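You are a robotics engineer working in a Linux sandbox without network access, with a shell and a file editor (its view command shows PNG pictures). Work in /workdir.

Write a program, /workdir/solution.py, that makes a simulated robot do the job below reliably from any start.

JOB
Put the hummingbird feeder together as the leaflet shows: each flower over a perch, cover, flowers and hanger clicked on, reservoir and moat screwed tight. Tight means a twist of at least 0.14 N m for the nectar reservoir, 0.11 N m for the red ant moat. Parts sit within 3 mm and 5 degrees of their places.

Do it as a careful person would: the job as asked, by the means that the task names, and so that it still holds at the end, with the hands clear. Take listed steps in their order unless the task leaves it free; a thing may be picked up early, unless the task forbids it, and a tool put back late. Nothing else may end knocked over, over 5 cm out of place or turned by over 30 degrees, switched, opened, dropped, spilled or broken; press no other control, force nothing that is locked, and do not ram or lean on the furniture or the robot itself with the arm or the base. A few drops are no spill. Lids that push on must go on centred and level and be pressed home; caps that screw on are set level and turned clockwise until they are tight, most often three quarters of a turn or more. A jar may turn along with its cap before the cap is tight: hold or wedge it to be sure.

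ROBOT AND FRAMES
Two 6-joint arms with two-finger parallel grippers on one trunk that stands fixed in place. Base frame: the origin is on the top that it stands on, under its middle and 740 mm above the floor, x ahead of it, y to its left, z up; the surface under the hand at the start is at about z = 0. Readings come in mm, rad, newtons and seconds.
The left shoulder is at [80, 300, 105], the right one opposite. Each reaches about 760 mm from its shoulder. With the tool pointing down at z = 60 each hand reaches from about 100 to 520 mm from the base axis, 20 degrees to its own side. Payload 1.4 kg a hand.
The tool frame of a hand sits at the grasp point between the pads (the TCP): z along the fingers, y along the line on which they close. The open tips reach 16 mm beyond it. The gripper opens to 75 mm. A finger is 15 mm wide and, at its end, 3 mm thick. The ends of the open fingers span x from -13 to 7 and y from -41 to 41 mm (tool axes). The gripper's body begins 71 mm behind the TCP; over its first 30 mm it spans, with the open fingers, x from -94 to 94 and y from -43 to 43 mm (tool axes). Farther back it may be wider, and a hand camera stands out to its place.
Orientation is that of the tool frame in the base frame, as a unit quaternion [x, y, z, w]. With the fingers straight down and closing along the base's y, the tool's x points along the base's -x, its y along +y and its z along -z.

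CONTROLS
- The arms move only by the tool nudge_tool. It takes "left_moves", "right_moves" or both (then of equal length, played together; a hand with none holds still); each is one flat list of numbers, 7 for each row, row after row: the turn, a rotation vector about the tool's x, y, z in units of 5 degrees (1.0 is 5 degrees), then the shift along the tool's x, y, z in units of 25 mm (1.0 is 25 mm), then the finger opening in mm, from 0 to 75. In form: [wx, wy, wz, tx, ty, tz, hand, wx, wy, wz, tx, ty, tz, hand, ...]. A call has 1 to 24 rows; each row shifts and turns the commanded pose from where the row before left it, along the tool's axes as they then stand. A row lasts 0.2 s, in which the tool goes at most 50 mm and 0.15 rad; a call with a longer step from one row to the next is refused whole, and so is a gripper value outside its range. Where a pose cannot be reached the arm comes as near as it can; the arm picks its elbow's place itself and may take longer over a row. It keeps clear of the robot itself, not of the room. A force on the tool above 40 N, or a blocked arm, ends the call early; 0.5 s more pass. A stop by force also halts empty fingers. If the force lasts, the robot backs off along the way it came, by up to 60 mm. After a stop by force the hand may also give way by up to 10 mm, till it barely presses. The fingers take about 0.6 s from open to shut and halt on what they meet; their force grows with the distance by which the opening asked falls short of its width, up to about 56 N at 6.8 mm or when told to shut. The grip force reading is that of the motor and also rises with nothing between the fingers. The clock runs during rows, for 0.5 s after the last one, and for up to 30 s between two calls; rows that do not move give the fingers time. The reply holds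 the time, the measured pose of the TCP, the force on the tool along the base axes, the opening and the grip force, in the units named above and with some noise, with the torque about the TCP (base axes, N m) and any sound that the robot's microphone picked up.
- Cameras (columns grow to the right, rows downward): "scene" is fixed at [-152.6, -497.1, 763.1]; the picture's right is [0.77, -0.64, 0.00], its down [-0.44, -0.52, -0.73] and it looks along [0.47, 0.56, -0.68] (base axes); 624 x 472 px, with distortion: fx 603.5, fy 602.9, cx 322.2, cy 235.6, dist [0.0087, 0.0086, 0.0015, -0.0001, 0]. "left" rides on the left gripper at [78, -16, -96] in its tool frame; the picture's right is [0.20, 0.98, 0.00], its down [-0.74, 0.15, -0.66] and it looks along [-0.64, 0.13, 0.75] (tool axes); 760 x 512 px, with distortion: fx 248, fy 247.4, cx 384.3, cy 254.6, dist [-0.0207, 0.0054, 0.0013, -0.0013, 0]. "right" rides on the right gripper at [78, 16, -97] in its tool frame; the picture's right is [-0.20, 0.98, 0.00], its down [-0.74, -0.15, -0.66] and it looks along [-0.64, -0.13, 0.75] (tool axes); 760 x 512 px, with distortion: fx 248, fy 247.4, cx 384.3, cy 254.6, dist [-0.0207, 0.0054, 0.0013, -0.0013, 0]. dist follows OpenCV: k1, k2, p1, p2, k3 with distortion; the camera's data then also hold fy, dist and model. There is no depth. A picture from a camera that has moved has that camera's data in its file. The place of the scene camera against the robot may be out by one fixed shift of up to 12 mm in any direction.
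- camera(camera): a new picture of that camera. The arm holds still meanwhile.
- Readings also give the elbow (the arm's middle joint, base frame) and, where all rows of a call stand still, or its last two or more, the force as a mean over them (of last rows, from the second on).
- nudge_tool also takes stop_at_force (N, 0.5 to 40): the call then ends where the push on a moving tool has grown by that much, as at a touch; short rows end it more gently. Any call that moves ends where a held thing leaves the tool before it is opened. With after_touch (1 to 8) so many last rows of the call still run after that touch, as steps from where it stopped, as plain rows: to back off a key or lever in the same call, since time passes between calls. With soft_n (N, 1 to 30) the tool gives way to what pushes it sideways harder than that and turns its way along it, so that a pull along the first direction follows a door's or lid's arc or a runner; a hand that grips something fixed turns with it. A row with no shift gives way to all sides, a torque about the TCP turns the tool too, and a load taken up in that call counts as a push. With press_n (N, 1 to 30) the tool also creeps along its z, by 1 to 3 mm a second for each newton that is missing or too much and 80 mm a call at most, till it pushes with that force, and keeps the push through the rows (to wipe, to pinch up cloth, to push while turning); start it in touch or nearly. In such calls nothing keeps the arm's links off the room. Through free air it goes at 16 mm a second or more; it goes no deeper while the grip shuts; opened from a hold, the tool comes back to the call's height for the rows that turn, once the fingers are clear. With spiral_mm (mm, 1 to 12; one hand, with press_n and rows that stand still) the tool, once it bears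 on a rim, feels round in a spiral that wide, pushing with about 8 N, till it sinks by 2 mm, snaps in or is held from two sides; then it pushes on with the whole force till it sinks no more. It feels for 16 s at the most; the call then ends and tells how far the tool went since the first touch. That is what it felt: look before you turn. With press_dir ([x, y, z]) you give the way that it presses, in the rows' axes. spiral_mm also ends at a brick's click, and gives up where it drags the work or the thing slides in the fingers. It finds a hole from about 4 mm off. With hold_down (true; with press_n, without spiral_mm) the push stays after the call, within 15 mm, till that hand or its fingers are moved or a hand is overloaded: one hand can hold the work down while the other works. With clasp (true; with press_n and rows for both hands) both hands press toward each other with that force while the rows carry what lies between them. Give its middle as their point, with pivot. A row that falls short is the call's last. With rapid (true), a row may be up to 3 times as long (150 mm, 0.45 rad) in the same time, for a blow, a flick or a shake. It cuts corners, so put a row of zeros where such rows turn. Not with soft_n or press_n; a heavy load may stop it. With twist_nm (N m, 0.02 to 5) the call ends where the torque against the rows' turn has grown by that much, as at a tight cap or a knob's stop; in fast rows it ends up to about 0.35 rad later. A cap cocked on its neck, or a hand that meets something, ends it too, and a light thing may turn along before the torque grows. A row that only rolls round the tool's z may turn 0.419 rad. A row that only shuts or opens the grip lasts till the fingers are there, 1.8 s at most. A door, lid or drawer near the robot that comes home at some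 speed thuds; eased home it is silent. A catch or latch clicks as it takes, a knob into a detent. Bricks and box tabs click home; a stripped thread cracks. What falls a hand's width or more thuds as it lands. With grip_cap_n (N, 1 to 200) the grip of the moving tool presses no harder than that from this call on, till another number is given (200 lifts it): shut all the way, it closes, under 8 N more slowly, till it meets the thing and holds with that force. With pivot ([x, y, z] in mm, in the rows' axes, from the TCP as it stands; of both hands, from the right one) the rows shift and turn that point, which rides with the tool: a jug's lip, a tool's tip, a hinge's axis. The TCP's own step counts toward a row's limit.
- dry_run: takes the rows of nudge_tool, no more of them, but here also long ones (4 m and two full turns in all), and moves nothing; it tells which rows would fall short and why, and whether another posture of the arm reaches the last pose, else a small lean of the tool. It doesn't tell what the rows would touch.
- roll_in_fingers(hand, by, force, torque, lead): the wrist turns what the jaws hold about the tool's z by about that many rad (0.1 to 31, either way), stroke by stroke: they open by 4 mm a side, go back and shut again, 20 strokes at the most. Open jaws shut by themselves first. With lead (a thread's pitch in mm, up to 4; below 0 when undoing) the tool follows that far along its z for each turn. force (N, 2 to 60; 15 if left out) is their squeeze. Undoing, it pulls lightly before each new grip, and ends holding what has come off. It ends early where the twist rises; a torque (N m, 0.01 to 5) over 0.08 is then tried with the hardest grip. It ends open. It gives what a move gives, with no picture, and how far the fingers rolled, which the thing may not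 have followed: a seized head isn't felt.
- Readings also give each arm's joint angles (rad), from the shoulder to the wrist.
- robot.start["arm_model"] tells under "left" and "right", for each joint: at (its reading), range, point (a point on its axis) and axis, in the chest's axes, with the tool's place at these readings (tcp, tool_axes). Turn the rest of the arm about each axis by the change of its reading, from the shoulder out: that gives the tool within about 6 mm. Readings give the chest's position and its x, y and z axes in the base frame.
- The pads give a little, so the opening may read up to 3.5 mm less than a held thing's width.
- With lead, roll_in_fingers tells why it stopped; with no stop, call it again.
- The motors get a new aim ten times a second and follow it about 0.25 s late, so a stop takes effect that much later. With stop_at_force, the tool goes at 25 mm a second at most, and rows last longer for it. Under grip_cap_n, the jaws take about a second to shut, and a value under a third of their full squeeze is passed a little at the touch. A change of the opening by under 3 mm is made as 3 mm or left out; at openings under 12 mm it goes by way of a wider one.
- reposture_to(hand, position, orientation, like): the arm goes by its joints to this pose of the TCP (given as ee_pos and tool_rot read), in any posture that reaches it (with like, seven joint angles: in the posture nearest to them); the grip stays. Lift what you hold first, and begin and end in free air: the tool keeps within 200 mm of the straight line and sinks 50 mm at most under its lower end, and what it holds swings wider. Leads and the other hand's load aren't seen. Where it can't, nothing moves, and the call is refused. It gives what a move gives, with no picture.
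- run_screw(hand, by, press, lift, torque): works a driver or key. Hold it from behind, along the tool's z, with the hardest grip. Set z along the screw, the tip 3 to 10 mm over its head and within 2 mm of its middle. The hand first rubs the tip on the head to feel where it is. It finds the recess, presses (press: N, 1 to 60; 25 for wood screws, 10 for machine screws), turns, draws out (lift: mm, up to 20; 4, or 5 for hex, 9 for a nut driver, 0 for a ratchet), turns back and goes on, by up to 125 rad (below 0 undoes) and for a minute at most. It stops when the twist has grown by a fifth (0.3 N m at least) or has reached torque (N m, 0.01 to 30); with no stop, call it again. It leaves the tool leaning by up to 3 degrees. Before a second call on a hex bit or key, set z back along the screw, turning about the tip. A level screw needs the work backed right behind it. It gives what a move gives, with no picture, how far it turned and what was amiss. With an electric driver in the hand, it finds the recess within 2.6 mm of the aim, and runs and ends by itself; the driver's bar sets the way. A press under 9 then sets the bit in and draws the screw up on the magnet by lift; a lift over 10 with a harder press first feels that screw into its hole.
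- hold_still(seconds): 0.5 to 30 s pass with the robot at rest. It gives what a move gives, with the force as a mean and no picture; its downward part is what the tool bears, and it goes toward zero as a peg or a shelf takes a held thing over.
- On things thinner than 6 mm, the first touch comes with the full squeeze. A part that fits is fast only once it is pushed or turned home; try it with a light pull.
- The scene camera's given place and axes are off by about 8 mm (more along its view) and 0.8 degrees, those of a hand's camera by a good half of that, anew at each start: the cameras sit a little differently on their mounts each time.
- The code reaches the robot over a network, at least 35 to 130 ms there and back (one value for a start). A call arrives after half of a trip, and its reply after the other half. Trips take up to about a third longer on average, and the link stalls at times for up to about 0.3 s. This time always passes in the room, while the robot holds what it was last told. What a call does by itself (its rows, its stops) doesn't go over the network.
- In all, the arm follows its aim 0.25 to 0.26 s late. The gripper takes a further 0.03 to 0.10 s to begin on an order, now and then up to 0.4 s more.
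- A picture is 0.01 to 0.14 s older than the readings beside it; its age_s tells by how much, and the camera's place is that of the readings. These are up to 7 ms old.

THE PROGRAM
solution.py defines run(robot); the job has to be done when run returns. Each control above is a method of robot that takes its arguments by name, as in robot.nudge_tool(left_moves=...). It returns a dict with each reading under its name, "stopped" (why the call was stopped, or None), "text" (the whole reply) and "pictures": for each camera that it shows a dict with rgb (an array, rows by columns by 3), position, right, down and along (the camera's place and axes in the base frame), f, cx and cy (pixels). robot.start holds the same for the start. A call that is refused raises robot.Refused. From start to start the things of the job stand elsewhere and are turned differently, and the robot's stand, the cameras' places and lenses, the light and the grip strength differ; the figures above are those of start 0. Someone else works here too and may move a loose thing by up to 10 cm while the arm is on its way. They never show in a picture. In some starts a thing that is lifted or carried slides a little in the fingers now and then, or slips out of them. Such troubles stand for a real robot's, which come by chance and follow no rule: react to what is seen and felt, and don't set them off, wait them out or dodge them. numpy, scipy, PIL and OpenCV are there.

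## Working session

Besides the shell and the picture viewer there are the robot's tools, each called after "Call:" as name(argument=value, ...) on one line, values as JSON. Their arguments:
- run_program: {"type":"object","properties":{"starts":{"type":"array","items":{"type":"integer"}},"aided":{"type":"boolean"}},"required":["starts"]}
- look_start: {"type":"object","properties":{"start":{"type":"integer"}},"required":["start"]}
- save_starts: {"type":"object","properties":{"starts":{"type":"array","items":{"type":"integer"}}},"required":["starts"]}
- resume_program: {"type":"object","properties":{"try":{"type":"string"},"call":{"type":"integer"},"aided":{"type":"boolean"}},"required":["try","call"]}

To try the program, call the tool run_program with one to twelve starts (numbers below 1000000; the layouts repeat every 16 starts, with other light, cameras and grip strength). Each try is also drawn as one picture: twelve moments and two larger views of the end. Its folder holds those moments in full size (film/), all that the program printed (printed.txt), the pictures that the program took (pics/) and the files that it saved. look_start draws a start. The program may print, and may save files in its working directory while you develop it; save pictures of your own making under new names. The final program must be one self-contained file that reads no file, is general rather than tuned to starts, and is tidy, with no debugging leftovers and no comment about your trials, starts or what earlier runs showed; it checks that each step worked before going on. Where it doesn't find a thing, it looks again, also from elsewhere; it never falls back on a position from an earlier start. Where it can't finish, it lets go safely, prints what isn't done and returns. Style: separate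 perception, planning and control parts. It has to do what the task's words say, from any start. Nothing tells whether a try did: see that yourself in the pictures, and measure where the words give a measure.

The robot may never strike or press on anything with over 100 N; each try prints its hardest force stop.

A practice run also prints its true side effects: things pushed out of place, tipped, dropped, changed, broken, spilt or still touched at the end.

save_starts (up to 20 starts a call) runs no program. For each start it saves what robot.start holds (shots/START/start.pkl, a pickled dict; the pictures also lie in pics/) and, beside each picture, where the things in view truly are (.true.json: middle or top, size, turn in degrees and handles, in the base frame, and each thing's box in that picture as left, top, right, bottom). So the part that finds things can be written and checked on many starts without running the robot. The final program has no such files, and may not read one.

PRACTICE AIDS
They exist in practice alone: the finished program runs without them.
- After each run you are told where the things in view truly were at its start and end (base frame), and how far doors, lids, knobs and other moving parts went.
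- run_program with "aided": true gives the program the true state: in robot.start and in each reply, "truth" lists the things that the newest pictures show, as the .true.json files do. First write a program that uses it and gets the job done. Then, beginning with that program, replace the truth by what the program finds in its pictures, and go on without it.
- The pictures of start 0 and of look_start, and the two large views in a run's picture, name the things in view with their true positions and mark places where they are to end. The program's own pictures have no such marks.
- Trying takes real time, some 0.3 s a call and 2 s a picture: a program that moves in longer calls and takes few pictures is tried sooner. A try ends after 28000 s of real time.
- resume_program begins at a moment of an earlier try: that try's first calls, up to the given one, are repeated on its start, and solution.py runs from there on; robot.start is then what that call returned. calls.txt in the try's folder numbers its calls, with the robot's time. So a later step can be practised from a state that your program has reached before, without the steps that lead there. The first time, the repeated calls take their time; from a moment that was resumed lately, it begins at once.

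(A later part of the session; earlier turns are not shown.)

```bash
cd /workdir; cat src/70_control.py; cat src/50_filter.py
```

```text
# ======================================================================================
# Control
# ======================================================================================

ROW_TIME, MOST_ROWS = 0.2, 24
ROW_UNITS = np.array([5 * DEG] * 3 + [25] * 3)
FRICTION = np.array([0.07, 0.14, 0.16, 0.37, 0.38, 0.35]) * DEG   # how far each joint stops short of its aim
DEADBAND = np.array([0.015, 0.015, 0.02, 0.08, 0.08, 0.08]) * DEG
STIFFNESS = np.array([350, 350, 350, 11, 11, 11])                # of the motors, in N m a radian
TOUCH = 5                                                        # an upward push beyond what friction feigns, in N
YIELDING = {"soft_n": 30}                                        # such moves also end nearer to their aims
SNAP, POP = "snap", "pop"                                        # the sounds of a part clicking on and coming off


class Setback(Exception):
    """Something didn't go as planned. The job goes on from what the cameras then show."""


def timed(path, speeds):
    """Runs of joint angles, one for each row of a call, that go along a path no faster than the speeds."""
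    tools = forward(path)
    shifts, turns = np.diff(tools[:, :3, 3], axis=0), np.diff(tools[:, :3, :3], axis=0).reshape(-1, 9)
    lengths = np.maximum(norm(shifts), 265 * norm(turns)) + 1e-6
    stations, legs = np.r_[0, np.cumsum(lengths)], np.diff(path, axis=0) * JOINT_REACH + 1e-9
    limits = np.r_[15, speeds[1:-1] * np.cos(angle_between(legs[:-1], legs[1:])).clip(0.3), 15]
    speeds = np.sqrt(limits ** 2 + 2 * 300 * abs(stations[:, None] - stations)).min(1)
    times = np.r_[0, np.cumsum(2 * lengths / (speeds[:-1] + speeds[1:]))]
    count = int(times[-1] / ROW_TIME) + 1
    if count > MOST_ROWS - 3:
        half = np.clip(np.searchsorted(times, times[-1] / 2), 1, len(path) - 2)
        return timed(path[:half + 1], limits[:half + 1]) + timed(path[half:], limits[half:])
    rows = np.array([np.interp(np.linspace(0, times[-1], count + 1), times, angles) for angles in path.T]).T
    rows[1:-1, 3:] += 0.75 * np.gradient(rows, axis=0)[1:-1, 3:]  # the wrist lags behind the other joints
    return [rows[1:]]


class Rig:
    """The robot, with the world's models kept in step with its replies."""

    def __init__(self, robot):
        self.robot, self.world, self.reply = robot, World(robot.start), robot.start
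        self.sounds = set()  # heard and not yet dealt with
        self.arms = {side: Arm(self, side) for side in SIDES}

    def nudge(self, side, rows, **options):
        try:
            self.reply = self.robot.nudge_tool(**{side + "_moves": np.ravel(rows).tolist()}, **options)
        except self.robot.Refused as reason:
            raise Setback(f"a move was refused: {reason}") from None
        self.sounds |= {sound for sound in (SNAP, POP) if sound in (self.reply.get("heard") or "")}
        for name, model in self.world.arms.items():
            model.move_to(read_joints(name, self.reply))
            model.width = self.reply[name + "_grip_width"]
        return self.reply["stopped"]

    def look(self, camera):
        self.world.observe(Picture(camera, self.robot.camera(camera=camera)["pictures"][camera]))


class Arm:
    """Drives one arm. Its poses and joint angles are true ones; the arm's model turns them into motor angles."""

    def __init__(self, rig, side):
        self.rig, self.world, self.side, self.model = rig, rig.world, side, rig.world.arms[side]
        self.aim = self.model.motors  # the motor angles that it was last told
        self.opening = 75
        self.force = 0                # with which it bears down

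    @property
    def tool(self):
        return self.model.world

    @property
    def held(self):
        return next((body for body in self.world.bodies if body.parent is self.model), None)

    @property
    def load(self):
        """The upward push on the tool."""
        return self.rig.reply.get(self.side + "_mean force", self.rig.reply[self.side + "_wrist_force"])[Z]

    def solve(self, tools):
        q = backward(inverse(self.model.base.world) @ tools)
        if not ((q > JOINT_LOW - 4 * DEG) & (q < JOINT_HIGH + 4 * DEG)).all():
            raise Setback(f"the {self.side} arm can't reach that far")
        return q

    # Rows

    def play(self, aims, **options):
        """Leads the commanded pose through these motor angles, and lets the arm come to rest."""
        aims = np.clip(aims, JOINT_LOW + 0.002, JOINT_HIGH - 0.002)
        tools, twists = forward(np.r_[[self.aim], aims]), []
        for start, end in zip(tools, tools[1:]):
            twist = to_twist(inverse(start) @ end)
            count = int(max(norm(twist[:3]) / 0.147, norm(twist[3:]) / 48)) + 1
            poses = [between(start, end, share) for share in np.linspace(0, 1, count + 1)]
            twists += [to_twist(inverse(a) @ b) for a, b in zip(poses, poses[1:])]
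        rows = np.c_[np.r_[twists, np.zeros((2, 6))] / ROW_UNITS, np.full(len(twists) + 2, self.opening)]
        for first in range(0, len(rows), MOST_ROWS):
            stopped = self.rig.nudge(self.side, rows[first:first + MOST_ROWS], **options)
            if stopped:
                self.aim, self.force = self.model.motors, 0
                self.check_hold()
                raise Setback(stopped)
        self.aim = aims[-1]
        self.check_hold()

    def check_hold(self):
        body = self.held
        if body and self.model.width < body.grip.width - 6:
            self.world.forget(body)
            raise Setback(f"the {body.kind.name} slipped out of the fingers")

    def despite_friction(self, path):
        """The aims that bring the joints through these angles."""
        aims, aim, reached = [], self.aim, self.model.motors
        for angles in path:
            motors = self.model.motors_for(angles)
            moving = abs(motors - reached) > DEADBAND
            aim = np.where(moving, motors + FRICTION * np.sign(motors - reached), aim)
            reached = np.where(moving, motors, reached)
            aims.append(aim)
        return np.array(aims)

    def rebase(self):
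        """In free air, the aim can only be as far from the readings as friction lets it be."""
        self.aim = self.model.motors + np.clip(self.aim - self.model.motors, -FRICTION, FRICTION)

    # Moves in free air

    def steer(self, path, **options):
        """Goes through these joint angles. A joint that has moved then trails its aim by all its friction."""
        before, aims = self.model.motors, self.despite_friction(path)
        lag = FRICTION * np.sign(aims[-1] - self.model.motors_for(path[-1]))
        self.play(aims, **options)
        if self.load < TOUCH:
            self.rebase()
            self.aim = np.where(abs(self.model.motors - before) > 3 * DEADBAND, self.model.motors + lag, self.aim)
        if not alike(self.tool, self.model.base.world @ forward(path[-1]), 18, 8 * DEG):
            raise Setback(f"the {self.side} arm fell short")

    def follow(self, path, speeds, **options):
        for run in timed(path, np.broadcast_to(speeds, len(path))):
            self.steer(run, **options)

    def travel(self, goal):
        """Goes to joint angles by a path that keeps clear of everything. Tells whether there is one."""
        opening = self.model.width if self.held else self.opening
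        found = find_path(Room(self.world, self.side), goal, opening, self.world.random)
        if found:
            self.follow(found[0], np.clip(6 * found[1], 25, 220))
        return bool(found)

    def travel_to(self, tool):
        if not any(self.travel(self.solve(tool)) for _ in range(4)):  # each search draws other waypoints
            raise Setback(f"the {self.side} arm has no clear path")

    def glide(self, tool, speed=45):
        """Goes to a pose in a straight line."""
        start = self.tool
        twist = to_twist(inverse(start) @ tool)
        shares = np.linspace(0, 1, int(max(100 * norm(twist[:3]), norm(twist[3:])) / 3) + 3)
        self.follow(self.solve(np.array([between(start, tool, share) for share in shares])), speed, **YIELDING)

    def swing(self, tool, angle, centre):
        """Comes to a pose through an angle round the vertical through a point."""
        self.follow(self.solve(turned(tool, np.linspace(-angle, 0, int(abs(angle) / (3 * DEG)) + 3), centre)), 200)

    def pinpoint(self, tool, point, height=0):
        """Joint angles that bring a point of the tool frame to a height over its place in a pose.

        Wrist joints stick, so those that are about right stay as they are, and the stiff joints make up for it.
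        """
        q, angles = self.solve(tool), self.model.angles
        q[3:] = np.where(abs(q - angles)[3:] < 0.45 * DEG, angles[3:], q[3:])
        for _ in range(3):
            frames = self.model.base.world @ link_frames(q)
            reached, twists = apply(frames[6], point), joint_twists(frames)[:, :3]
            lever = twists[3:] + np.cross(twists[:3].T, reached).T
            miss = apply(tool, point) + height * UP - reached
            q[:3] += lever.T @ np.linalg.solve(lever @ lever.T + 100 * np.eye(3), miss)
        return q

    def hover(self, tool, point, height=0):
        """Brings a point of the tool frame to a height over its place in a near pose."""
        start, goal = self.model.angles, self.pinpoint(tool, point, height)
        self.steer(np.linspace(start, goal, int(norm(forward(goal)[:3, 3] - forward(start)[:3, 3]) / 5) + 2)[1:],
                   **YIELDING)

    def settle(self, tool, point, tolerance):
        for _ in range(2):
            if norm(apply(tool, point) - apply(self.tool, point)) > tolerance:
                self.hover(tool, point)

    def withdraw(self, distance=45):
        self.glide(way_out(Room(self.world, self.side), self.tool, self.opening, distance))

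    # The fingers

    def close(self, grip):
        """Shuts the fingers, which have to meet the part."""
        self.opening = 0
        self.play([self.aim], grip_cap_n=grip.force)
        if not -5 < self.model.width - grip.width < 4:
            raise Setback(f"the fingers missed the {grip.kind.name}")

    def open(self, opening):
        self.opening, self.force = opening, 0
        self.play([self.aim])
        self.rebase()

    # Moves in touch

    def lean(self, q):
        """Lets the arm come to near joint angles, or as near as what it touches allows."""
        goal, self.force = self.despite_friction([q])[0], 0
        self.play(np.linspace(self.aim, goal, 3)[1:], **YIELDING)

    def ease(self, tool):
        self.lean(self.solve(tool))

    def lower(self, tool):
        """Goes down to a pose and a little beyond, until it bears. Returns how high above the pose that is."""
        height, beyond = self.tool[Z, 3] - tool[Z, 3], 1.8 + self.give
        for asked in np.linspace(height, -beyond, max(int((height + beyond) / 4.5), 0) + 2)[1:]:
            self.ease(raised(tool, asked))
            height = self.tool[Z, 3] - tool[Z, 3]
            if height > asked + 1.7 + 0.7 * self.give:
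                break
        return height

    def insert(self, tool, point, depth):
        """Lowers a point of the tool frame through its place in a pose and on by a depth, until it bears.

        Returns how much of the depth is left.
        """
        idle = max(self.load, 0)
        for height in (5, 3, 1.5):
            self.hover(tool, point, height)
            if self.load > idle + TOUCH:
                return depth + height
        self.lean(self.pinpoint(tool, point, -2.3 - self.give))
        sunk = (apply(tool, point) - apply(self.tool, point))[Z]
        return depth - sunk if sunk < 0.8 else self.lower(raised(tool, -depth))

    def seek(self):
        """Feels round for the seat under the part in the hand, with a light push straight down."""
        self.ease(raised(self.tool, 2))
        self.rig.nudge(self.side, [[0] * 6 + [self.opening]] * 2, press_n=6, spiral_mm=4,
                       press_dir=(-forward(self.aim)[Z, :3]).tolist())
        self.force = max(self.load, 0)
        self.aim = self.model.motors + self.torques(self.model.angles) * self.force / STIFFNESS
        self.check_hold()

    @property
    def give(self):
        """By how many millimetres the motors yield for each newton that pushes the tool up."""
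        return 1000 * (self.torques(self.model.angles) ** 2 / STIFFNESS).sum()

    def torques(self, angles, point=(0, 0, 0)):
        """The joint torques for each newton with which a point of the tool frame is pushed down."""
        frames = self.model.base.world @ link_frames(angles)
        return joint_torques(frames, apply(frames[6], point), -UP)

    def loaded_tool(self, point):
        """Where the tool is, given that the joints bend under the push."""
        angles = self.model.angles
        bends = self.model.compliance * self.torques(angles, point) * self.force
        return self.model.base.world @ forward(angles - bends)

    def bear(self, force, attitude, point, turn=0.0, lead=0.0):
        """Pushes straight down at a point of the tool frame, with the tool turned like a given pose.

        With a turn, the tool also goes round the vertical through the point and follows a thread down.
        """
        contact = apply(self.loaded_tool(point), point)
        start = shift(contact - apply(attitude, point)) @ attitude
        angles = np.linspace(0, turn, int(abs(turn) / (4.5 * DEG)) + 2)[1:]
        aims = [self.model.motors_for(q) + (self.model.compliance + 1 / STIFFNESS) * self.torques(q, point) * force
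                for q in self.solve(raised(turned(start, angles, contact), angles * lead / (2 * np.pi)))]
        self.play(aims if turn else np.linspace(self.aim, aims[0], 5)[[1, 2, 3, 4, 4]])
        self.force = force

    @property
    def twist(self):
        """The torque about the vertical on the tool."""
        return abs(self.rig.reply[self.side + "_wrist_torque"][Z])
# ======================================================================================
# Perception: the filter that holds the places of arms, cameras and things together
# ======================================================================================


def variances(*deviations):
    return np.diag(np.concatenate([np.atleast_1d(values) for values in deviations]).astype(float) ** 2)


def spread_about(pose, pivot, deviations):
    """Covariance of a pose's own twist, from deviations about and along the axes of a pivot frame."""
    carry = adjoint(inverse(pose) @ pivot)
    return carry @ variances(deviations) @ carry.T


class Belief:
    """The joint uncertainty of all unknowns: a Kalman filter on small corrections."""

    def __init__(self):
        self.unknowns, self.cov = [], np.zeros((0, 0))

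    def add(self, unknown, cov):
        unknown.belief, unknown.span = self, slice(len(self.cov), len(self.cov) + len(cov))
        self.unknowns.append(unknown)
        self.cov = np.pad(self.cov, (0, len(cov)))
        self.loosen(unknown.span, cov)

    def loosen(self, span, cov, keep=1.0):
        self.cov[span] *= keep
        self.cov[:, span] *= keep
        self.cov[span, span] += cov

    def fuse(self, measure):
        """Takes in a measurement: a function that gives its whitened rows and its misfit."""
        total = np.zeros(len(self.cov))
        for _ in range(3):
            rows, misfit = measure()
            gain = np.linalg.solve(rows @ self.cov @ rows.T + np.eye(len(rows)), rows @ self.cov).T
            step = gain @ (misfit + rows @ total) - total
            total += step
            for unknown in self.unknowns:
                unknown.correct(step[unknown.span])
        kept = np.eye(len(self.cov)) - gain @ rows
        self.cov = kept @ self.cov @ kept.T + gain @ gain.T


def surprise(cov, misfit):
    """Negative log-likelihood of a misfit, but for a constant."""
    return 0.5 * (misfit @ np.linalg.solve(cov, misfit) + np.linalg.slogdet(cov)[1])


class Placement:
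    """An uncertain pose, in the world or riding on a parent."""

    def __init__(self, belief, pose, cov, parent=None):
        self.pose, self.parent = pose, parent
        belief.add(self, cov)

    @property
    def world(self):
        return self.parent.world @ self.pose if self.parent else self.pose

    def correct(self, step):
        self.pose = self.pose @ from_twist(step)

    def jacobian(self):
        """Its own twist for each correction of the unknowns."""
        rows = np.zeros((6, len(self.belief.cov)))
        rows[:, self.span] = np.eye(6)
        return rows + adjoint(inverse(self.pose)) @ self.parent.jacobian() if self.parent else rows

    def seen_from(self, other):
        """Its pose relative to another placement, and the jacobian of that."""
        pose = inverse(other.world) @ self.world
        return pose, self.jacobian() - adjoint(inverse(pose)) @ other.jacobian()


class Size:
    """By how much the things of a kind look larger than their model, and so nearer than they are."""

    def __init__(self, belief, kind):
        self.excess = 0.0
        belief.add(self, variances(0.002 + 0.15 / kind.shape.radius))

    def correct(self, step):
        self.excess += step[0]


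class ArmModel:
    """Turns motor readings into the true place of an arm. Like a placement, it stands for the tool."""
    SLOP = np.array([0.06, 0.06, 0.08, 0.15, 0.15, 0.15]) * DEG

    def __init__(self, belief, side, start):
        self.side, self.motors, self.width = side, read_joints(side, start), start[side + "_grip_width"]
        self.base = Placement(belief, nominal_base(side), variances([0.8 * DEG] * 3, [7, 7, 5]))
        self.offsets, self.slop = np.zeros(6), np.zeros(6)
        self.compliance = np.array([0.05, 0.05, 0.15, 0.6, 1.2, 1.2]) * DEG
        belief.add(self, variances(np.array([1.5, 1.5, 1.5, 2.5, 2.5, 3.5]) * DEG,
                                   np.array([0, 0.06, 0.15, 0.4, 0.6, 0]) * DEG, self.SLOP))
        self.slop_span = slice(self.span.stop - 6, self.span.stop)

    def correct(self, step):
        self.offsets, self.compliance, self.slop = (self.offsets, self.compliance, self.slop) + step.reshape(3, 6)

    def move_to(self, motors):
        """What the model leaves unexplained changes as the joints move."""
        keep = np.exp(-norm(motors - self.motors) / 0.6)
        self.belief.loosen(self.slop_span, variances(self.SLOP) * (1 - keep ** 2), keep)
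        self.motors, self.slop = motors, self.slop * keep

    def errors(self, angles):
        return self.offsets + self.slop + self.compliance * gravity_torques(angles)

    def motors_for(self, angles):
        return angles - self.errors(angles - self.errors(angles))

    @property
    def angles(self):
        return self.motors + self.errors(self.motors)

    @property
    def world(self):
        return self.base.world @ forward(self.angles)

    def jacobian(self):
        frames = link_frames(self.angles)
        to_tool = adjoint(inverse(frames[6]))
        rows, twists = to_tool @ self.base.jacobian(), to_tool @ joint_twists(frames)
        rows[:, self.span] = np.c_[twists, twists * gravity_torques(self.motors), twists]
        return rows

    def spheres(self, angles=None, fingers=False):
        """Spheres over the links and the hand, as the arm stands or at other angles."""
        frames = self.base.world @ link_frames(self.angles if angles is None else angles)
        hand = hand_spheres(self.side, round(self.width))[0 if fingers else FINGER_SPHERES:]
        return np.r_[np.c_[link_spheres(frames)], np.c_[apply(frames[6], hand[:, :3]), hand[:, 3]]]


SUPPORTED, CONVINCING = 0.62, 0.7  # shares of a silhouette that lie on edges
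# Colours in Lab, for the step to expect across an edge.
LAB = {RED: (45, 55, 35), PINK: (70, 14, 4), YELLOW: (80, -10, 70), GREEN: (45, -32, 22), WHITE: (90, 0, 1),
       BLACK: (15, 0, 0), TAN: (62, 8, 28), CREAM: (80, 1, 5), None: (62, 0, -1)}


def contrast(inside, outside):
    """The direction of the colour step across an edge. The faint edges of clear plastic count for more."""
    step = np.subtract(LAB[outside], LAB[inside]) * [0.3, 1, 1]
    return step / norm(step) * (2.5 if inside == PINK else 1) if norm(step) > 3 else np.zeros(3)


@dataclass
class Fit:
    """Poses of some solids in the camera frame, measured on their outlines."""
    poses: list
    rows: np.ndarray      # whitened weights on the stacked twists of the poses
    offsets: np.ndarray   # what is left of the whitened misfit at these poses
    support: np.ndarray   # for each solid, the share of its silhouette that lies on edges
    detail: np.ndarray    # the same for all its edges, inner ones included
    extent: np.ndarray    # the number of points on its silhouette

    @property
    def overall(self):
        return np.average(self.support, weights=self.extent + 1)


def visible_outline(view, solids, index, kinds):
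    """A solid's outline clear of the arms, and the colour step to expect across each point."""
    outline = trace(view.picture, solids, index)
    points = apply(solids[index][1], outline.points)
    outline = outline[sphere_depths(points[:, :2] / points[:, 2:], *view.spheres) > points[:, 2]]
    if kinds[index] is None:
        outline = outline[outline.behind < 0]
    colours = kinds[index].colour_at(outline.points) if kinds[index] else np.full(len(outline), BLACK)
    beyond = [kind.colours[len(kind.colours) // 2] if kind else BLACK for kind in kinds] + [None]
    steps = {(colour, other): contrast(colour, beyond[other]) * (other != index)
             for colour, other in set(zip(colours, outline.behind))}
    return outline, np.array([steps[pair] for pair in zip(colours, outline.behind)]).reshape(-1, 3)


def edge_equations(picture, pose, outline, contrasts, reach):
    """Normal equations for the twist that lays an outline on the edges, and which points lie there."""
    points = apply(pose, outline.points)
    scale = picture.focal[0] / np.median(points[:, Z])
    offsets, strengths = find_edges(picture, picture.pixels(points), outline.normals, contrasts, reach)
    outer = contrasts.any(1)
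    weights = ramp(strengths, 1, 7) / (1 + (offsets / max(reach / 3, 0.6)) ** 2) * np.where(outer, 1, 0.6)
    weights *= min(0.35, 40 / len(outline)) / (0.4 ** 2 + (0.15 * scale) ** 2)
    rows = np.c_[edge_jacobian(picture, pose, outline), outer, offsets]
    normal = rows.T @ (rows * weights[:, None])
    normal -= np.outer(normal[6], normal[6]) / (normal[6, 6] + 0.35 ** -2)
    return normal[:6, :6], normal[:6, 7], (abs(offsets) < 1 + 0.3 * scale) & (strengths > 2)


def fit_outlines(view, solids, kinds, indices, prior, reach):
    """Fits some of the solids to the picture's edges, under a prior covariance on their stacked twists."""
    solids, starts, size = list(solids), [solids[index][1] for index in indices], 6 * len(indices)
    twists, (support, detail, extent) = np.zeros(size), np.zeros((3, len(indices)))
    reaches = np.r_[reach, np.round(np.geomspace(reach, 2, 5))]
    for step, reach in enumerate(reaches):
        for index, start, twist in zip(indices, starts, twists.reshape(-1, 6)):
            solids[index] = solids[index][0], start @ from_twist(twist)
        if step % 4 == 0:
            outlines = [visible_outline(view, solids, index, kinds) for index in indices]
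        information, pull = np.zeros((size, size)), np.zeros(size)
        for k, (index, (outline, contrasts)) in enumerate(zip(indices, outlines)):
            if len(outline) >= 12:
                own = slice(6 * k, 6 * k + 6)
                information[own, own], pull[own], on_edge = edge_equations(
                    view.picture, solids[index][1], outline, contrasts, reach)
                outer = contrasts.any(1)
                detail[k], extent[k] = on_edge.mean(), outer.sum()
                support[k] = (on_edge[outer].sum() + 3 * detail[k]) / (extent[k] + 3)
        twists = prior @ np.linalg.solve(np.eye(size) + information @ prior, pull + information @ twists)
    rows, offsets = np.zeros((size, size)), np.zeros(size)
    for k, index in enumerate(indices):
        (shape, pose), own = solids[index], slice(6 * k, 6 * k + 6)
        sight = apply(pose, shape.middle) @ pose[:3, :3]
        blur = 0.1 + 0.002 * shape.radius + 0.25 * norm(sight) / view.picture.focal[0]
        floor = spread_about(np.eye(4), shift(shape.middle), [blur / shape.radius + 0.002] * 3 + [blur] * 3)
        floor[3:, 3:] += np.outer(sight, sight) * (0.6 * blur / shape.radius) ** 2
        limited = np.linalg.solve(np.eye(6) + information[own, own] @ floor, np.c_[information[own, own], pull[own]])
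        values, vectors = np.linalg.eigh((limited[:, :6] + limited[:, :6].T) / 2)
        roots = np.sqrt(values.clip(1e-9)) * (support[k] > SUPPORTED)
        rows[own, own], offsets[own] = roots[:, None] * vectors.T, vectors.T @ limited[:, 6] * roots / values.clip(1e-9)
    return Fit([solids[index][1] for index in indices], rows, offsets, support, detail, extent)
```

```bash
cd /workdir; head -c 29000 src/80_task.py
```

```text
# ======================================================================================
# The task: looking, handling parts, and the steps of the leaflet
# ======================================================================================

# Postures for a first look round: the arm's turn inward, the hand's reach and height, its pitch and its turn inward.
SURVEY = ((12, 230, 200, 20, -45), (0, 270, 250, 38, 0), (48, 250, 220, 28, 12), (58, 190, 160, 5, 35),
          (25, 190, 150, 12, -80), (0, 205, 185, 15, 0))
JUST_GRASPED = np.array([0.02, 0.03, 0.04, 1.2, 0.3, 0.8])
JUST_LET_GO = np.array([0.04, 0.04, 0.06, 1.5, 1.5, 2])
SEATED = np.array([0.005, 0.005, 0.02, 0.25, 0.25, 0.3])
SNUG_TWIST, TIGHT_TWIST = 0.22, 0.3  # as read at the wrist, friction included


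class Scout:
    """Moves the hands' cameras to where they are needed."""

    def __init__(self, rig):
        self.rig, self.world, self.arms = rig, rig.world, rig.arms

    def park(self, side):
        arm = self.arms[side]
        if norm((arm.model.angles - PARKED) * JOINT_REACH) > 30:
            arm.travel(PARKED)

    def survey(self):
        for side, arm in self.arms.items():
            for pan, reach, height, pitch, yaw in SURVEY:
                inward = -SIDES[side] * DEG
                if arm.travel(backward(spin(pan * inward) @ shift([reach, 0, height])
                                       @ tool_down(yaw * inward, pitch * DEG))):
                    self.rig.look(side)
        self.rig.look("scene")
        for _ in range(6):
            if self.world.missing():
                self.search(self.world.missing())

    def look_at(self, points, weights, distances, subjects=(), shunned=(), sides=SIDES):
        """Takes a picture of some points with a free hand. Returns its side, or None if no hand can."""
        options = [(value, side, q) for side in sides if not self.arms[side].held
                   for value, q in viewpoints(self.world, side, points, weights, distances, subjects, shunned)]
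        for _, side, q in sorted(options, key=lambda option: -option[0]):
            if self.arms[side].travel(q):
                self.rig.look(side)
                return side
        return None

    def look_at_part(self, body, shunned=(), sides=SIDES):
        points = apply(body.world, body.kind.shape.samples(body.kind.shape.radius // 2))
        nearest = 110 + 1.2 * min(body.kind.shape.radius, 100)
        return self.look_at(points, np.ones(len(points)), (nearest, 2.2 * nearest), [body], shunned, sides)

    def make_out(self, body, tried=None):
        """Looks at a thing from up to three new places until it shows plainly. Tells whether it did."""
        tried = [] if tried is None else tried
        for _ in range(3):
            side = self.look_at_part(body, tried)
            if body not in self.world.bodies or side is None:
                return False
            tried.append(self.world.cameras[side].world[:3, 3])
            if body.seen and body.confirmed and body.turn_known:
                return True
        return False

    def search(self, kinds):
        """Looks for things of these kinds where one was glimpsed, or else where no camera has looked yet."""
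        lead = next((body for body in self.world.bodies if body.kind in kinds and not body.confirmed), None)
        if lead is None:
            self.look_at(self.world.floor.places, self.world.floor.interest, (230, 480))
        elif not self.make_out(lead) and lead in self.world.bodies and lead.kind is not LEAFLET:
            self.world.dismiss(lead)

    def find(self, kind):
        """The parts of a kind that lie about. Searches until there is one."""
        for _ in range(6):
            found = [body for body in self.world.of_kind(kind) if body.confirmed and not body.parent]
            if found:
                return found
            self.search([kind])
        self.world.reconsider(kind)
        raise Setback(f"no {kind.name} in sight")


class Handler:
    """Takes parts, carries them and puts them down."""

    def __init__(self, rig, scout):
        self.rig, self.world, self.arms, self.scout = rig, rig.world, rig.arms, scout
        self.failed_grasps = []

    def free_hands(self, but, keep_clear):
        """Puts down what a hand holds, unless it is of one kind and held well. Opens fingers that were left shut."""
        for arm in self.arms.values():
            if arm.held and (arm.held.kind is not but or arm.held.attempts > 1):
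                self.stow(arm.held, keep_clear)
            elif not arm.held and arm.opening == 0:
                self.let_go(arm, min(arm.model.width + 20, 75))

    def let_go(self, arm, opening):
        arm.open(opening)
        arm.withdraw()
        self.rig.look(arm.side)

    def approach(self, body, move, hover):
        """Brings the open fingers round a part, with a look on the way. Returns the tool pose."""
        arm, grip, planned = self.arms[move.side], move.grip, body.world
        self.scout.park(other_side(move.side))
        arm.opening = grip.opening
        arm.travel_to(hover)
        self.rig.look(move.side)
        if body not in self.world.bodies:
            raise Setback(f"the {body.kind.name} isn't where it was")
        if not (body.seen and body.turn_known) and (body.root is body or body.absent):
            self.failed_grasps.append(move)
            if not self.scout.make_out(body) and body in self.world.bodies and not body.parent:
                self.world.dismiss(body)
            raise Setback(f"the {body.kind.name} didn't show plainly")
        motion = nearest_equivalent(body.world, planned, body.kind.period) @ inverse(planned)
        tool = motion @ move.tool
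        if not alike(tool, move.tool, 20, 12 * DEG) or not is_clear(self.world, move.side, body, tool, grip.opening):
            raise Setback(f"the {body.kind.name} lies otherwise than was thought")
        if not alike(motion @ hover, arm.tool, 3, 3 * DEG):
            arm.glide(motion @ hover)
        arm.glide(tool)
        arm.settle(tool, grip.point, 1.2)
        return tool

    def take(self, body, move):
        arm, grip = self.arms[move.side], move.grip
        tool = self.approach(body, move, move.hover)
        self.failed_grasps.append(move)
        arm.close(grip)
        self.failed_grasps.pop()
        pose = inverse(arm.tool) @ body.world
        pose[Y, 3] += grip.point[Y] - apply(pose, grip.height * UP)[Y]
        body.grip, body.unsettled, body.fast, body.attempts, body.presses = grip, False, False, 0, 0
        body.anchor(arm.model, arm.tool @ pose, JUST_GRASPED)
        arm.glide(grip.lifted(tool, move.lift))
        self.rig.look(move.side)

    def bring(self, body, goals, fixed=()):
        """Gets a part into a hand that can set it on one of its goals. Returns that move."""
        for _ in range(12):
            if body not in self.world.bodies:
                raise Setback(f"the {body.kind.name} isn't where it was")
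            router, held = Router(self.world, body, goals, fixed), isinstance(body.parent, ArmModel)
            move = router.place() if held else router.pick(self.failed_grasps)
            if move is None:
                raise Setback(f"no way to move the {body.kind.name}")
            if held and move.goal is not None:
                return move
            if held:
                self.set_down(body, move)
            elif move.blockers:
                self.stow(move.blockers[0], [*goals.keep_clear, (body.middle, body.kind.shape.radius + 70)],
                          (*fixed, body))
            else:
                self.take(body, move)
        raise Setback(f"the {body.kind.name} doesn't get nearer to its place")

    def set_down(self, body, move):
        arm, pose, opening = self.arms[move.side], resting(body.kind, move.tool @ body.pose), body.grip.opening
        self.scout.park(other_side(move.side))
        arm.travel_to(move.hover)
        self.rig.look(move.side)
        pose = nearest_equivalent(pose, move.tool @ body.pose, body.kind.period)
        tool = off_table(move.side, pose @ inverse(body.pose), opening)
        if crowding(self.world, body, pose, 3) or not is_clear(self.world, move.side, body, tool, arm.model.width):
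            raise Setback(f"the place for the {body.kind.name} isn't free")
        arm.glide(raised(tool, 4))
        arm.ease(raised(tool, arm.lower(tool)))
        body.anchor(None, pose, ON_TABLE + GLIDE)
        self.let_go(arm, opening)

    def stow(self, body, keep_clear, fixed=()):
        """Puts a part out of the way. keep_clear lists circles (centre, radius)."""
        poses = free_poses(self.world, body, keep_clear, 6)
        if len(fixed) > 3 or not len(poses):
            raise Setback(f"no room to put the {body.kind.name} aside")
        self.set_down(body, self.bring(body, Goals(poses, keep_clear=keep_clear), fixed))


@dataclass(frozen=True, eq=False)
class Step:
    """A step of the leaflet: how the parts of a kind go onto their host."""
    kind: Kind
    host: Kind
    seat: tuple           # where its foot ends in the host's frame; four of a kind sit a quarter turn apart
    entry: float          # the height over the seat at which it meets its host
    rest: float           # the height at which it rests until it is pressed or screwed down
    steepness: float      # the most that the tool may lean as it is put on, in degrees
    period: float = 0     # the turn that is as good as none; 0 if any turn will do
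    push: float = 0       # the hardest press
    clicks: bool = False
    lead: float = 0       # the pitch of its thread

    @property
    def seats(self):
        return spin(np.arange(self.kind.count) * QUARTER) @ shift(self.seat)

    @property
    def is_low(self):
        """Whether the part can be pushed sideways without levering the cover off."""
        return self.host in (BASIN, COVER) and not self.lead

    @property
    def engaged(self):
        """The height under which it can't be standing on the rim."""
        return (self.entry + self.rest) / 2

    def seat_of(self, body):
        """The seat that a part on its host is nearest to, in the host's frame."""
        return self.seats[norm(self.seats[:, :3, 3] - body.pose[:3, 3]).argmin()]


STEPS = (
    Step(BAFFLE, BASIN, (0, 0, 4.3), entry=15.5, rest=0, steepness=40, push=5),
    Step(COVER, BASIN, (0, 0, 19), entry=7, rest=1.5, steepness=30, period=QUARTER, push=35, clicks=True),
    Step(PERCH, BASIN, (PEG_RADIUS, 0, 4.3), entry=16.5, rest=0, steepness=40, period=2 * np.pi, push=14),
    Step(FLOWER, COVER, (SPIGOT_RADIUS, 0, 11), entry=10.5, rest=3, steepness=30, push=32, clicks=True),
    Step(RESERVOIR, COVER, (0, 0, 13.4), entry=15.5, rest=5.3, steepness=100, lead=2.75),
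    Step(MOAT, RESERVOIR, (0, 0, 137), entry=11.5, rest=4, steepness=45, lead=1.33),
    Step(HANGER, MOAT, (0, 0, 28), entry=11.5, rest=1.5, steepness=100, push=29, clicks=True))


class Defeat(Exception):
    """A step keeps going wrong."""


class Job:
    """Works through the leaflet."""

    def __init__(self, robot):
        self.rig = Rig(robot)
        self.world, self.arms = self.rig.world, self.rig.arms
        self.scout = Scout(self.rig)
        self.handler = Handler(self.rig, self.scout)
        self.site, self.surveyed, self.reviewed = None, False, False

    def run(self):
        try:
            self.persist(self.look_round)
            self.persist(self.place_basin)
            for step in STEPS:
                self.persist(self.advance, step)
            self.persist(self.review)
            print("The feeder is put together.")
        except Defeat as reason:
            left = [step.kind.name for step in STEPS if not self.is_done(step)]
            print(f"Giving up: {reason}. Not done: {', '.join(left) or 'the last check'}.")
        self.stand_down()

    def persist(self, action, *arguments, patience=16):
        """Repeats an action until it reports that it is done."""
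        reason = "no progress"
        for _ in range(3 * patience):
            try:
                if action(*arguments):
                    return
            except Setback as setback:
                print(f"Trying again: {setback}.")
                reason, patience = setback, patience - 1
                if not patience:
                    break
        raise Defeat(reason)

    @property
    def keep_clear(self):
        centre = self.world.feeder.world if self.world.feeder else self.site
        return [] if centre is None else [(centre[:3, 3], FEEDER_RADIUS + 15)]

    def stand_down(self):
        """Leaves both hands empty, open and away from the work."""
        for _ in range(4):
            try:
                self.handler.free_hands(None, self.keep_clear)
                for side in SIDES:
                    self.scout.park(side)
                return
            except Setback as setback:
                print(f"Trying again: {setback}.")
        print("The hands couldn't be cleared.")

    def look_round(self):
        if not self.surveyed:
            self.scout.survey()
            self.surveyed = True
        return True

    def place_basin(self):
        """Stands the basin where both arms can work on it."""
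        if not self.world.feeder:
            self.handler.free_hands(BASIN, self.keep_clear)
            basin = self.in_hand() or self.scout.find(BASIN)[0]
            if self.site is None:
                self.site = choose_site(self.world, basin)
            self.handler.set_down(basin, self.handler.bring(basin, Goals(self.site[None], keep_clear=self.keep_clear)))
            if basin.seen and norm((basin.world - self.site)[:3, 3]) < 20:
                self.world.feeder = basin
        return bool(self.world.feeder)

    # The steps

    def in_hand(self):
        return next((arm.held for arm in self.arms.values() if arm.held), None)

    def on_feeder(self, kind):
        return [body for body in self.world.of_kind(kind) if isinstance(body.parent, Body)]

    def host_of(self, step):
        return self.world.feeder if step.host is BASIN else self.on_feeder(step.host)[0]

    def is_done(self, step):
        return sum(body.fast and not body.unsettled for body in self.on_feeder(step.kind)) == step.kind.count

    def advance(self, step):
        """Does the next thing that a step needs. Tells whether the step is done."""
        if POP in self.rig.sounds and self.world.is_covered():
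            self.press_stack()
        if self.is_done(step):
            return True
        self.handler.free_hands(step.kind, self.keep_clear)
        body = self.in_hand() or next((body for body in self.on_feeder(step.kind) if body.unsettled or not body.fast),
                                      None)
        if body is None or body is self.in_hand() or body.unsettled and not self.examine(step, body):
            candidates = [body] if body else self.scout.find(step.kind)
            seats, goals = self.goals_for(step)
            body = self.choose(candidates, goals)
            move = self.handler.bring(body, goals)
            body.attempts += 1
            self.put_on(step, body, move, seats[move.goal])
        elif step.lead and not body.fast:
            self.screw(step, body)
        elif not body.fast:
            self.press_again(step, body)
        return False

    def goals_for(self, step):
        """The step's free seats in the host's frame, and the same as goals for the planner."""
        taken = [body.pose[:3, 3] for body in self.on_feeder(step.kind) if not body.unsettled]
        seats = np.array([seat for seat in step.seats if all(norm(seat[:3, 3] - place) > 20 for place in taken)])
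        costs = 0.0
        if step.kind is HANGER:
            seats = seats @ spin(BEARINGS)
            costs = press_costs(self.world, HANGER, self.host_of(step).world @ seats)
        return seats, Goals(raised(self.host_of(step).world @ seats, step.rest), costs, step.entry - step.rest + 16,
                            step.steepness * DEG, self.keep_clear)

    def choose(self, candidates, goals):
        """The part that is easiest to bring."""
        def cost(body):
            move = Router(self.world, body, goals).pick(self.handler.failed_grasps)
            return move.cost if move else np.inf
        return min(candidates, key=cost) if len(candidates) > 1 else candidates[0]

    def tool_over(self, step, body, move, seat, height):
        """The tool pose at which the part in the hand is at a height over a seat."""
        pose = nearest_equivalent(self.host_of(step).world @ seat, move.tool @ body.pose, step.period)
        return raised(pose, height) @ inverse(body.pose)

    def line_up(self, step, body, move, seat, second_look):
        """Brings the part in the hand just over its seat, by what one camera or both show."""
        arm, host, cameras = self.arms[move.side], self.host_of(step), [move.side]
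        self.rig.look(move.side)
        if second_look or not self.feeder_seen() or self.world.uncertainty(body, host) > 0.9:
            cameras += filter(None, [self.scout.look_at_part(body, sides=[other_side(move.side)])])
        for _ in range(3):
            tool, seated = (self.tool_over(step, body, move, seat, height) for height in (step.entry, step.rest))
            if not alike(seated, move.tool, 20, 12 * DEG) or not is_clear(self.world, move.side, body, seated,
                                                                          arm.model.width):
                raise Setback(f"the {body.kind.name} or the feeder has shifted")
            if alike(raised(tool, 7), arm.tool, 3, 2.5 * DEG):
                return
            arm.hover(tool, body.pose[:3, 3], 7)
            for camera in cameras:
                self.rig.look(camera)

    def feeder_seen(self):
        return any(body.seen for body in self.world.bodies if body.root is self.world.feeder)

    def put_on(self, step, body, move, seat):
        """Lines the part in the hand up with its seat, lowers it, presses it if it can, and lets it go."""
        arm, tool_at = self.arms[move.side], partial(self.tool_over, step, body, move, seat)
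        self.scout.park(other_side(move.side))
        arm.travel_to(move.hover)
        for attempt in range(3):
            self.line_up(step, body, move, seat, attempt > 0 or step.kind.count == 1 and step.kind is not BAFFLE)
            self.rig.sounds.discard(SNAP)
            height = step.rest + arm.insert(tool_at(step.entry), body.pose[:3, 3], step.entry - step.rest)
            if height >= step.engaged:
                self.world.jolt_feeder()
            if step.is_low and step.engaged <= height < step.entry + 3:
                arm.seek()
                height = (arm.tool - tool_at(0))[Z, 3]
            if height < step.engaged:
                break
            arm.glide(tool_at(step.entry + 15), 30)
        else:
            body.attempts += 1
            raise Setback(f"the {body.kind.name} wouldn't go onto its seat")
        if step.kind is COVER:
            self.square_up(step, arm, tool_at)
        self.world.jolt_feeder()
        if step.push and arm.tool[Z, Z] < -np.cos(46 * DEG):
            self.press(step, arm, body, tool_at(step.rest), body.grip)
        height = 0 if body.fast else min(height, step.rest) if body.presses else height
        arm.ease(tool_at(height))
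        body.unsettled = True
        body.anchor(self.host_of(step), tool_at(max(height, 0)) @ body.pose, JUST_LET_GO)
        self.handler.let_go(arm, body.grip.opening)

    def square_up(self, step, arm, tool_at):
        """Checks how the cover is turned as it rests on the basin, since it won't turn once it has clicked."""
        for _ in range(3):
            self.rig.look(arm.side)
            if abs(heading(tool_at(0) @ inverse(arm.tool))) < 1.3 * DEG:
                return
            arm.ease(tool_at(step.rest + 2))
            arm.lower(tool_at(step.rest))

    def press(self, step, arm, body, tool, grip):
        """Presses harder and harder, until the part has clicked or the step's limit is reached."""
        for force in np.arange(5, step.push + 1, 3):
            if not (step.clicks and SNAP in self.rig.sounds):
                arm.bear(force, tool, grip.point)
        body.fast, body.presses = step.clicks and SNAP in self.rig.sounds, body.presses + 1

    def misfit(self, step, body):
        """The seat that a part on the feeder is nearest to, and how far it is from it: sideways, up and round."""
        seat = nearest_equivalent(step.seat_of(body), body.pose, step.period)
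        misfit = inverse(seat) @ body.pose
        return seat, norm(misfit[:2, 3]), misfit[Z, 3], heading(misfit)

    def examine(self, step, body):
        """Measures a part that was let go on the feeder, again if it seems amiss. Tells whether it is on a seat."""
        tried = []
        for looks_left in (2, 1, 0):
            seat, sideways, height, turn = self.misfit(step, body)
            astray = not body.fast and (sideways > 2.5 or height > step.engaged)
            home = height < 2.4 and abs(turn) < 3 * DEG
            if not looks_left or body.seen and not astray and (home or step.clicks or step.lead):
                break
            if not self.scout.make_out(body, tried) and body.absent:
                self.world.forget(body)
                raise Setback(f"the {body.kind.name} is no longer on the feeder")
        if step.lead:
            body.fast &= height < max(2, step.lead)
        elif step.clicks:
            body.fast |= body.presses > 2 and height < step.rest / 2
        else:
            body.fast = home
        if astray or not body.fast and body.presses > 2:
            return False
        pose, deviations = raised(seat, 0 if body.fast else max(height, 0)) @ spin(turn), SEATED * (3 - 2 * body.fast)
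        body.unsettled = False
        body.constrain(pose, 3 * SEATED)
        body.anchor(body.parent, body.parent.world @ pose, deviations)
        return True

    def grasp_on_top(self, body, move):
        """Brings the open fingers round a part on the feeder. Returns the tool pose."""
        if move is None:
            raise Setback(f"no way to get at the {body.kind.name} from above")
        hover = way_out(Room(self.world, move.side, other_parked=True), move.tool, move.grip.opening, 40)
        return self.handler.approach(body, move, hover)

    def press_again(self, step, body):
        """Takes a part that sits on its seat from above, sets it straight and presses it home."""
        move, grip = plan_press(self.world, body), TOP_GRIPS[body.kind]
        tool = self.grasp_on_top(body, move)
        arm = self.arms[move.side]
        arm.close(grip)
        turn = heading(inverse(body.pose) @ nearest_equivalent(step.seat_of(body), body.pose, step.period))
        tool = turned(tool, turn, body.world[:3, 3])
        self.rig.sounds.discard(SNAP)
        self.world.jolt_feeder()
        arm.ease(tool)
        self.press(step, arm, body, tool, grip)
        arm.ease(raised(tool, -step.rest * body.fast))
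        body.unsettled = True
        body.anchor(body.parent, body.world @ spin(turn), JUST_LET_GO)
        self.handler.let_go(arm, grip.opening)

    def press_stack(self):
        """Presses the cover and all that is on it home again, after something has popped up."""
        self.handler.free_hands(None, self.keep_clear)
        top = max((body for kind in (COVER, RESERVOIR, MOAT, HANGER) for body in self.on_feeder(kind)),
                  key=lambda body: body.middle[Z])
        move, grip = plan_press(self.world, top), TOP_GRIPS[top.kind]
        tool = self.grasp_on_top(top, move)
        arm = self.arms[move.side]
        arm.close(grip)
        for force in np.arange(5, max(step.push for step in STEPS) + 1, 3):
            arm.bear(force, tool, grip.point)
        self.rig.sounds.discard(POP)
        arm.bear(0, tool, grip.point)
        self.handler.let_go(arm, grip.opening)

    def screw(self, step, body):
        """Turns a part clockwise, stroke by stroke, until it is tight.

        The hand presses the feeder onto the table, whose friction then holds it against the twist.
        """
        (centre, radius), = self.keep_clear
        for thing in filter(is_loose, list(self.world.bodies)):
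            if norm(apply(thing.world, thing.kind.shape.vertices)[:, :2] - centre[:2]).min() < radius - 8:
                self.handler.stow(thing, self.keep_clear)
        (move, arc), grip = plan_stroke(self.world, body), TOP_GRIPS[body.kind]
        tool = self.grasp_on_top(body, move)
        arm, grasp, point = self.arms[move.side], inverse(body.world) @ tool, grip.point
        parts, snug = int(np.ceil(arc / (35 * DEG))), False
        for _ in range(int((step.rest / step.lead + 2) * 2 * np.pi / arc) + 1):
            arm.close(grip)
            axis, swept, along = body.world[:3, 3], 0, 0
            arm.bear(4, tool, point)
            while swept < arc - 1e-6 and not body.fast:
                arm.bear(7 if snug else 4, turned(tool, -swept, axis), point, -arc / parts, 0 if snug else step.lead)
                body.fast = snug and arm.twist > TIGHT_TWIST
                swept, along = swept + arc / parts, along + arc / parts * (snug + (arm.twist > SNUG_TWIST)) / 2
                snug = arm.twist > SNUG_TWIST
            arm.bear(0, turned(tool, -swept, axis), point)
            self.note_stroke(step, body, swept - along, along)
            if body.fast:
                body.unsettled = True
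                body.anchor(body.parent, body.world, JUST_LET_GO)
                self.handler.let_go(arm, grip.opening)
                self.scout.look_at_part(body)
                return
            arm.open(grip.opening)
            self.rig.look(move.side)
            tool = nearest_equivalent(body.world, tool @ inverse(grasp), 0) @ grasp
            arm.swing(tool, swept, body.world[:3, 3])
            arm.settle(tool, point, 2.5)
        raise Setback(f"the {body.kind.name} doesn't get tight")

    def note_stroke(self, step, body, screwed, along):
        """Expects the part to have gone down its thread, and the feeder to have turned along."""
        sunk = min(screwed * step.lead / (2 * np.pi), max(body.pose[Z, 3] - step.seat[Z], 0))
        body.anchor(body.parent, raised(body.world, -sunk), 2 * SEATED)
        feeder = self.world.feeder
        feeder.anchor(None, feeder.world @ spin(-along), ON_TABLE + [0, 0, 0.03 + min(along, 0.2), 3, 3, 0])

    def review(self):
        """Measures once more how the perches stand, since only friction holds them."""
        step = next(step for step in STEPS if step.kind is PERCH)
        if not self.reviewed:
            self.reviewed = True
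            for body in self.on_feeder(PERCH):
                body.unsettled, body.seen = True, False
                body.anchor(body.parent, body.world, SEATED + [0, 0, 0.06, 0, 0, 1])
        return self.advance(step)


def run(robot):
    Job(robot).run()
```

```bash
cd /workdir; tail -c +29001 src/80_task.py; cat src/20_shapes.py
```

```text
# ======================================================================================
# Models: the parts and the other things on the table
# ======================================================================================

QUARTER = np.pi / 2
PEG_RADIUS, SPIGOT_RADIUS = 84.0, 48.8


@dataclass(frozen=True, eq=False)
class Kind:
    """A kind of thing. Its z axis points up in the finished feeder, from its foot."""
    name: str
    count: int
    shape: Shape
    colours: tuple  # from the foot up, changing at the heights in `bands`
    period: float   # the turn about z that leaves it looking the same; 0 if it is round
    tilts: tuple    # turns about x at which it rests on a table, the usual one first
    bands: tuple = ()

    def colour_at(self, points):
        return np.array(self.colours)[np.searchsorted(self.bands, points[:, Z])]

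    @cached_property
    def rests(self):
        """Its poses on the table, with its middle over the origin."""
        poses = [spin(tilt * DEG, X) @ shift(-self.shape.middle) for tilt in self.tilts]
        return [raised(pose, -apply(pose, self.shape.vertices)[:, Z].min()) for pose in poses]

    def period_at(self, rest):
        """The turn about the vertical that leaves it looking the same in that resting pose."""
        return self.period if abs(rest[Z, Z]) > 0.999 else 2 * np.pi


def fourfold(*pieces):
    return [placed(spin(k * QUARTER), piece) for k in range(4) for piece in pieces]


def basin_shape():
    return Shape([lathe([(67.5, 0), (67.6, 25.5), (64, 25.5), (63.8, 4)], 64), lathe([(5, 4), (5, 19.2)], 16)]
                 + fourfold(box((65, 92.5), (-8.7, 8.7), (0, 3.5)),
                            box((PEG_RADIUS - 3.4, PEG_RADIUS + 3.4), (-3.4, 3.4), (3.5, 20.2))))


def baffle_shape():
    return Shape([lathe([(38.2, 0), (38.2, 1.7), (11, 1.7), (11, 17.3), (5.3, 17.3), (5.3, 1)], 40)])


def cover_shape():
    spigot = lathe([(3.7, 10.6), (3.7, 20.4), (3, 21.6), (1.7, 21.6), (1.7, 21.7)], 12)
    return Shape([lathe([(70.7, 0), (71.4, 10.6), (18.9, 10.6), (18.9, 28.7), (14.2, 28.7), (14.2, 1)], 64)]
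                 + fourfold(placed(shift([SPIGOT_RADIUS]), spigot)))


def perch_shape():
    wall = circle(24)
    hole = 3.7 * wall / abs(wall).max(1)[:, None]
    bar = lathe([(1.4, -21.4), (2.45, -20.3), (2.8, -18.8), (2.8, 18.8), (2.45, 20.3), (1.4, 21.4)], 12)
    return Shape([loft([level(7.95 * wall, 0), level(7.95 * wall, 19), level(hole, 19), level(hole, 1)]),
                  placed(raised(spin(QUARTER, Y), 3.6), lathe([(3, 6), (3, 31.7)], 12)),
                  placed(shift([31.7, 0, 3.1]) @ spin(QUARTER, X), bar)], grain=1)


def flower_shape():
    return Shape([lathe([(8.9, 0), (8.9, 14.3), (13.45, 14.3), (13.65, 21.8), (3.8, 21.8), (3.8, 21.9)], 24)], grain=1)


def reservoir_shape():
    return Shape([lathe([(13.85, 0), (13.85, 17), (18, 17.5), (18.2, 21.5), (28.85, 45.9), (28.85, 121.2),
                         (24.5, 127.7), (18.8, 132.9), (18.8, 134.5), (3.5, 134.7), (3.5, 147.9)], 32)])


def moat_shape():
    return Shape([lathe([(24.5, 0), (24.6, 26.1), (21.4, 26.1), (21.4, 4.4), (9.2, 4.4), (9.2, 28), (3.85, 28),
                         (3.85, 39.1)], 32)])


def hanger_shape():
    arc = np.linspace(-0.72, 3.57, 18)
    hook = np.vstack([[0, 19], [0, 25.7], [0.8, 28.5], np.c_[13.9 * np.cos(arc), 45.9 + 13.9 * np.sin(arc)]])
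    return Shape([lathe([(14.6, 0), (14.6, 2.9), (8.55, 2.9), (8.55, 18.2), (6.75, 19.9)], 24), wire(hook, 2.25)],
                 grain=1)


def leaflet_shape():
    return Shape([placed(spin(LEAFLET_LEAN, Y), box((0, 3), (-210, 210), (1.5, LEAFLET_LENGTH))),
                  box((4, 193), (-210, 210), (0, 2))], grain=6)


LEAFLET_LEAN, LEAFLET_LENGTH = 30 * DEG, 306
RED, PINK, YELLOW, GREEN, WHITE, BLACK, TAN, CREAM = range(8)

BASIN = Kind("basin", 1, basin_shape(), (RED,), QUARTER, (0,))
BAFFLE = Kind("baffle", 1, baffle_shape(), (WHITE,), 0, (0,))
COVER = Kind("cover", 1, cover_shape(), (RED,), QUARTER, (0,))
PERCH = Kind("perch", 4, perch_shape(), (GREEN,), 2 * np.pi, (0,))
FLOWER = Kind("flower", 4, flower_shape(), (YELLOW,), 0, (0,))
RESERVOIR = Kind("reservoir", 1, reservoir_shape(), (RED, PINK, RED), 0, (90,), bands=(18.5, 132.5))
MOAT = Kind("moat", 1, moat_shape(), (RED,), 0, (0,))
HANGER = Kind("hanger", 1, hanger_shape(), (BLACK,), 2 * np.pi, (101, -101))
BLOCK = Kind("drying block", 1, Shape([box((-40, 40), (-40, 40), (0, 6.9)),
                                       lathe([(30, 6.9), (30, 26), (14.8, 26), (14.8, 6.9)], 32)]),
             (TAN,), QUARTER, (0,))
LEAFLET = Kind("leaflet", 1, leaflet_shape(), (CREAM,), 2 * np.pi, (0,))

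PARTS = (BASIN, BAFFLE, COVER, PERCH, FLOWER, RESERVOIR, MOAT, HANGER)
SMALL_THINGS = PARTS + (BLOCK,)
```

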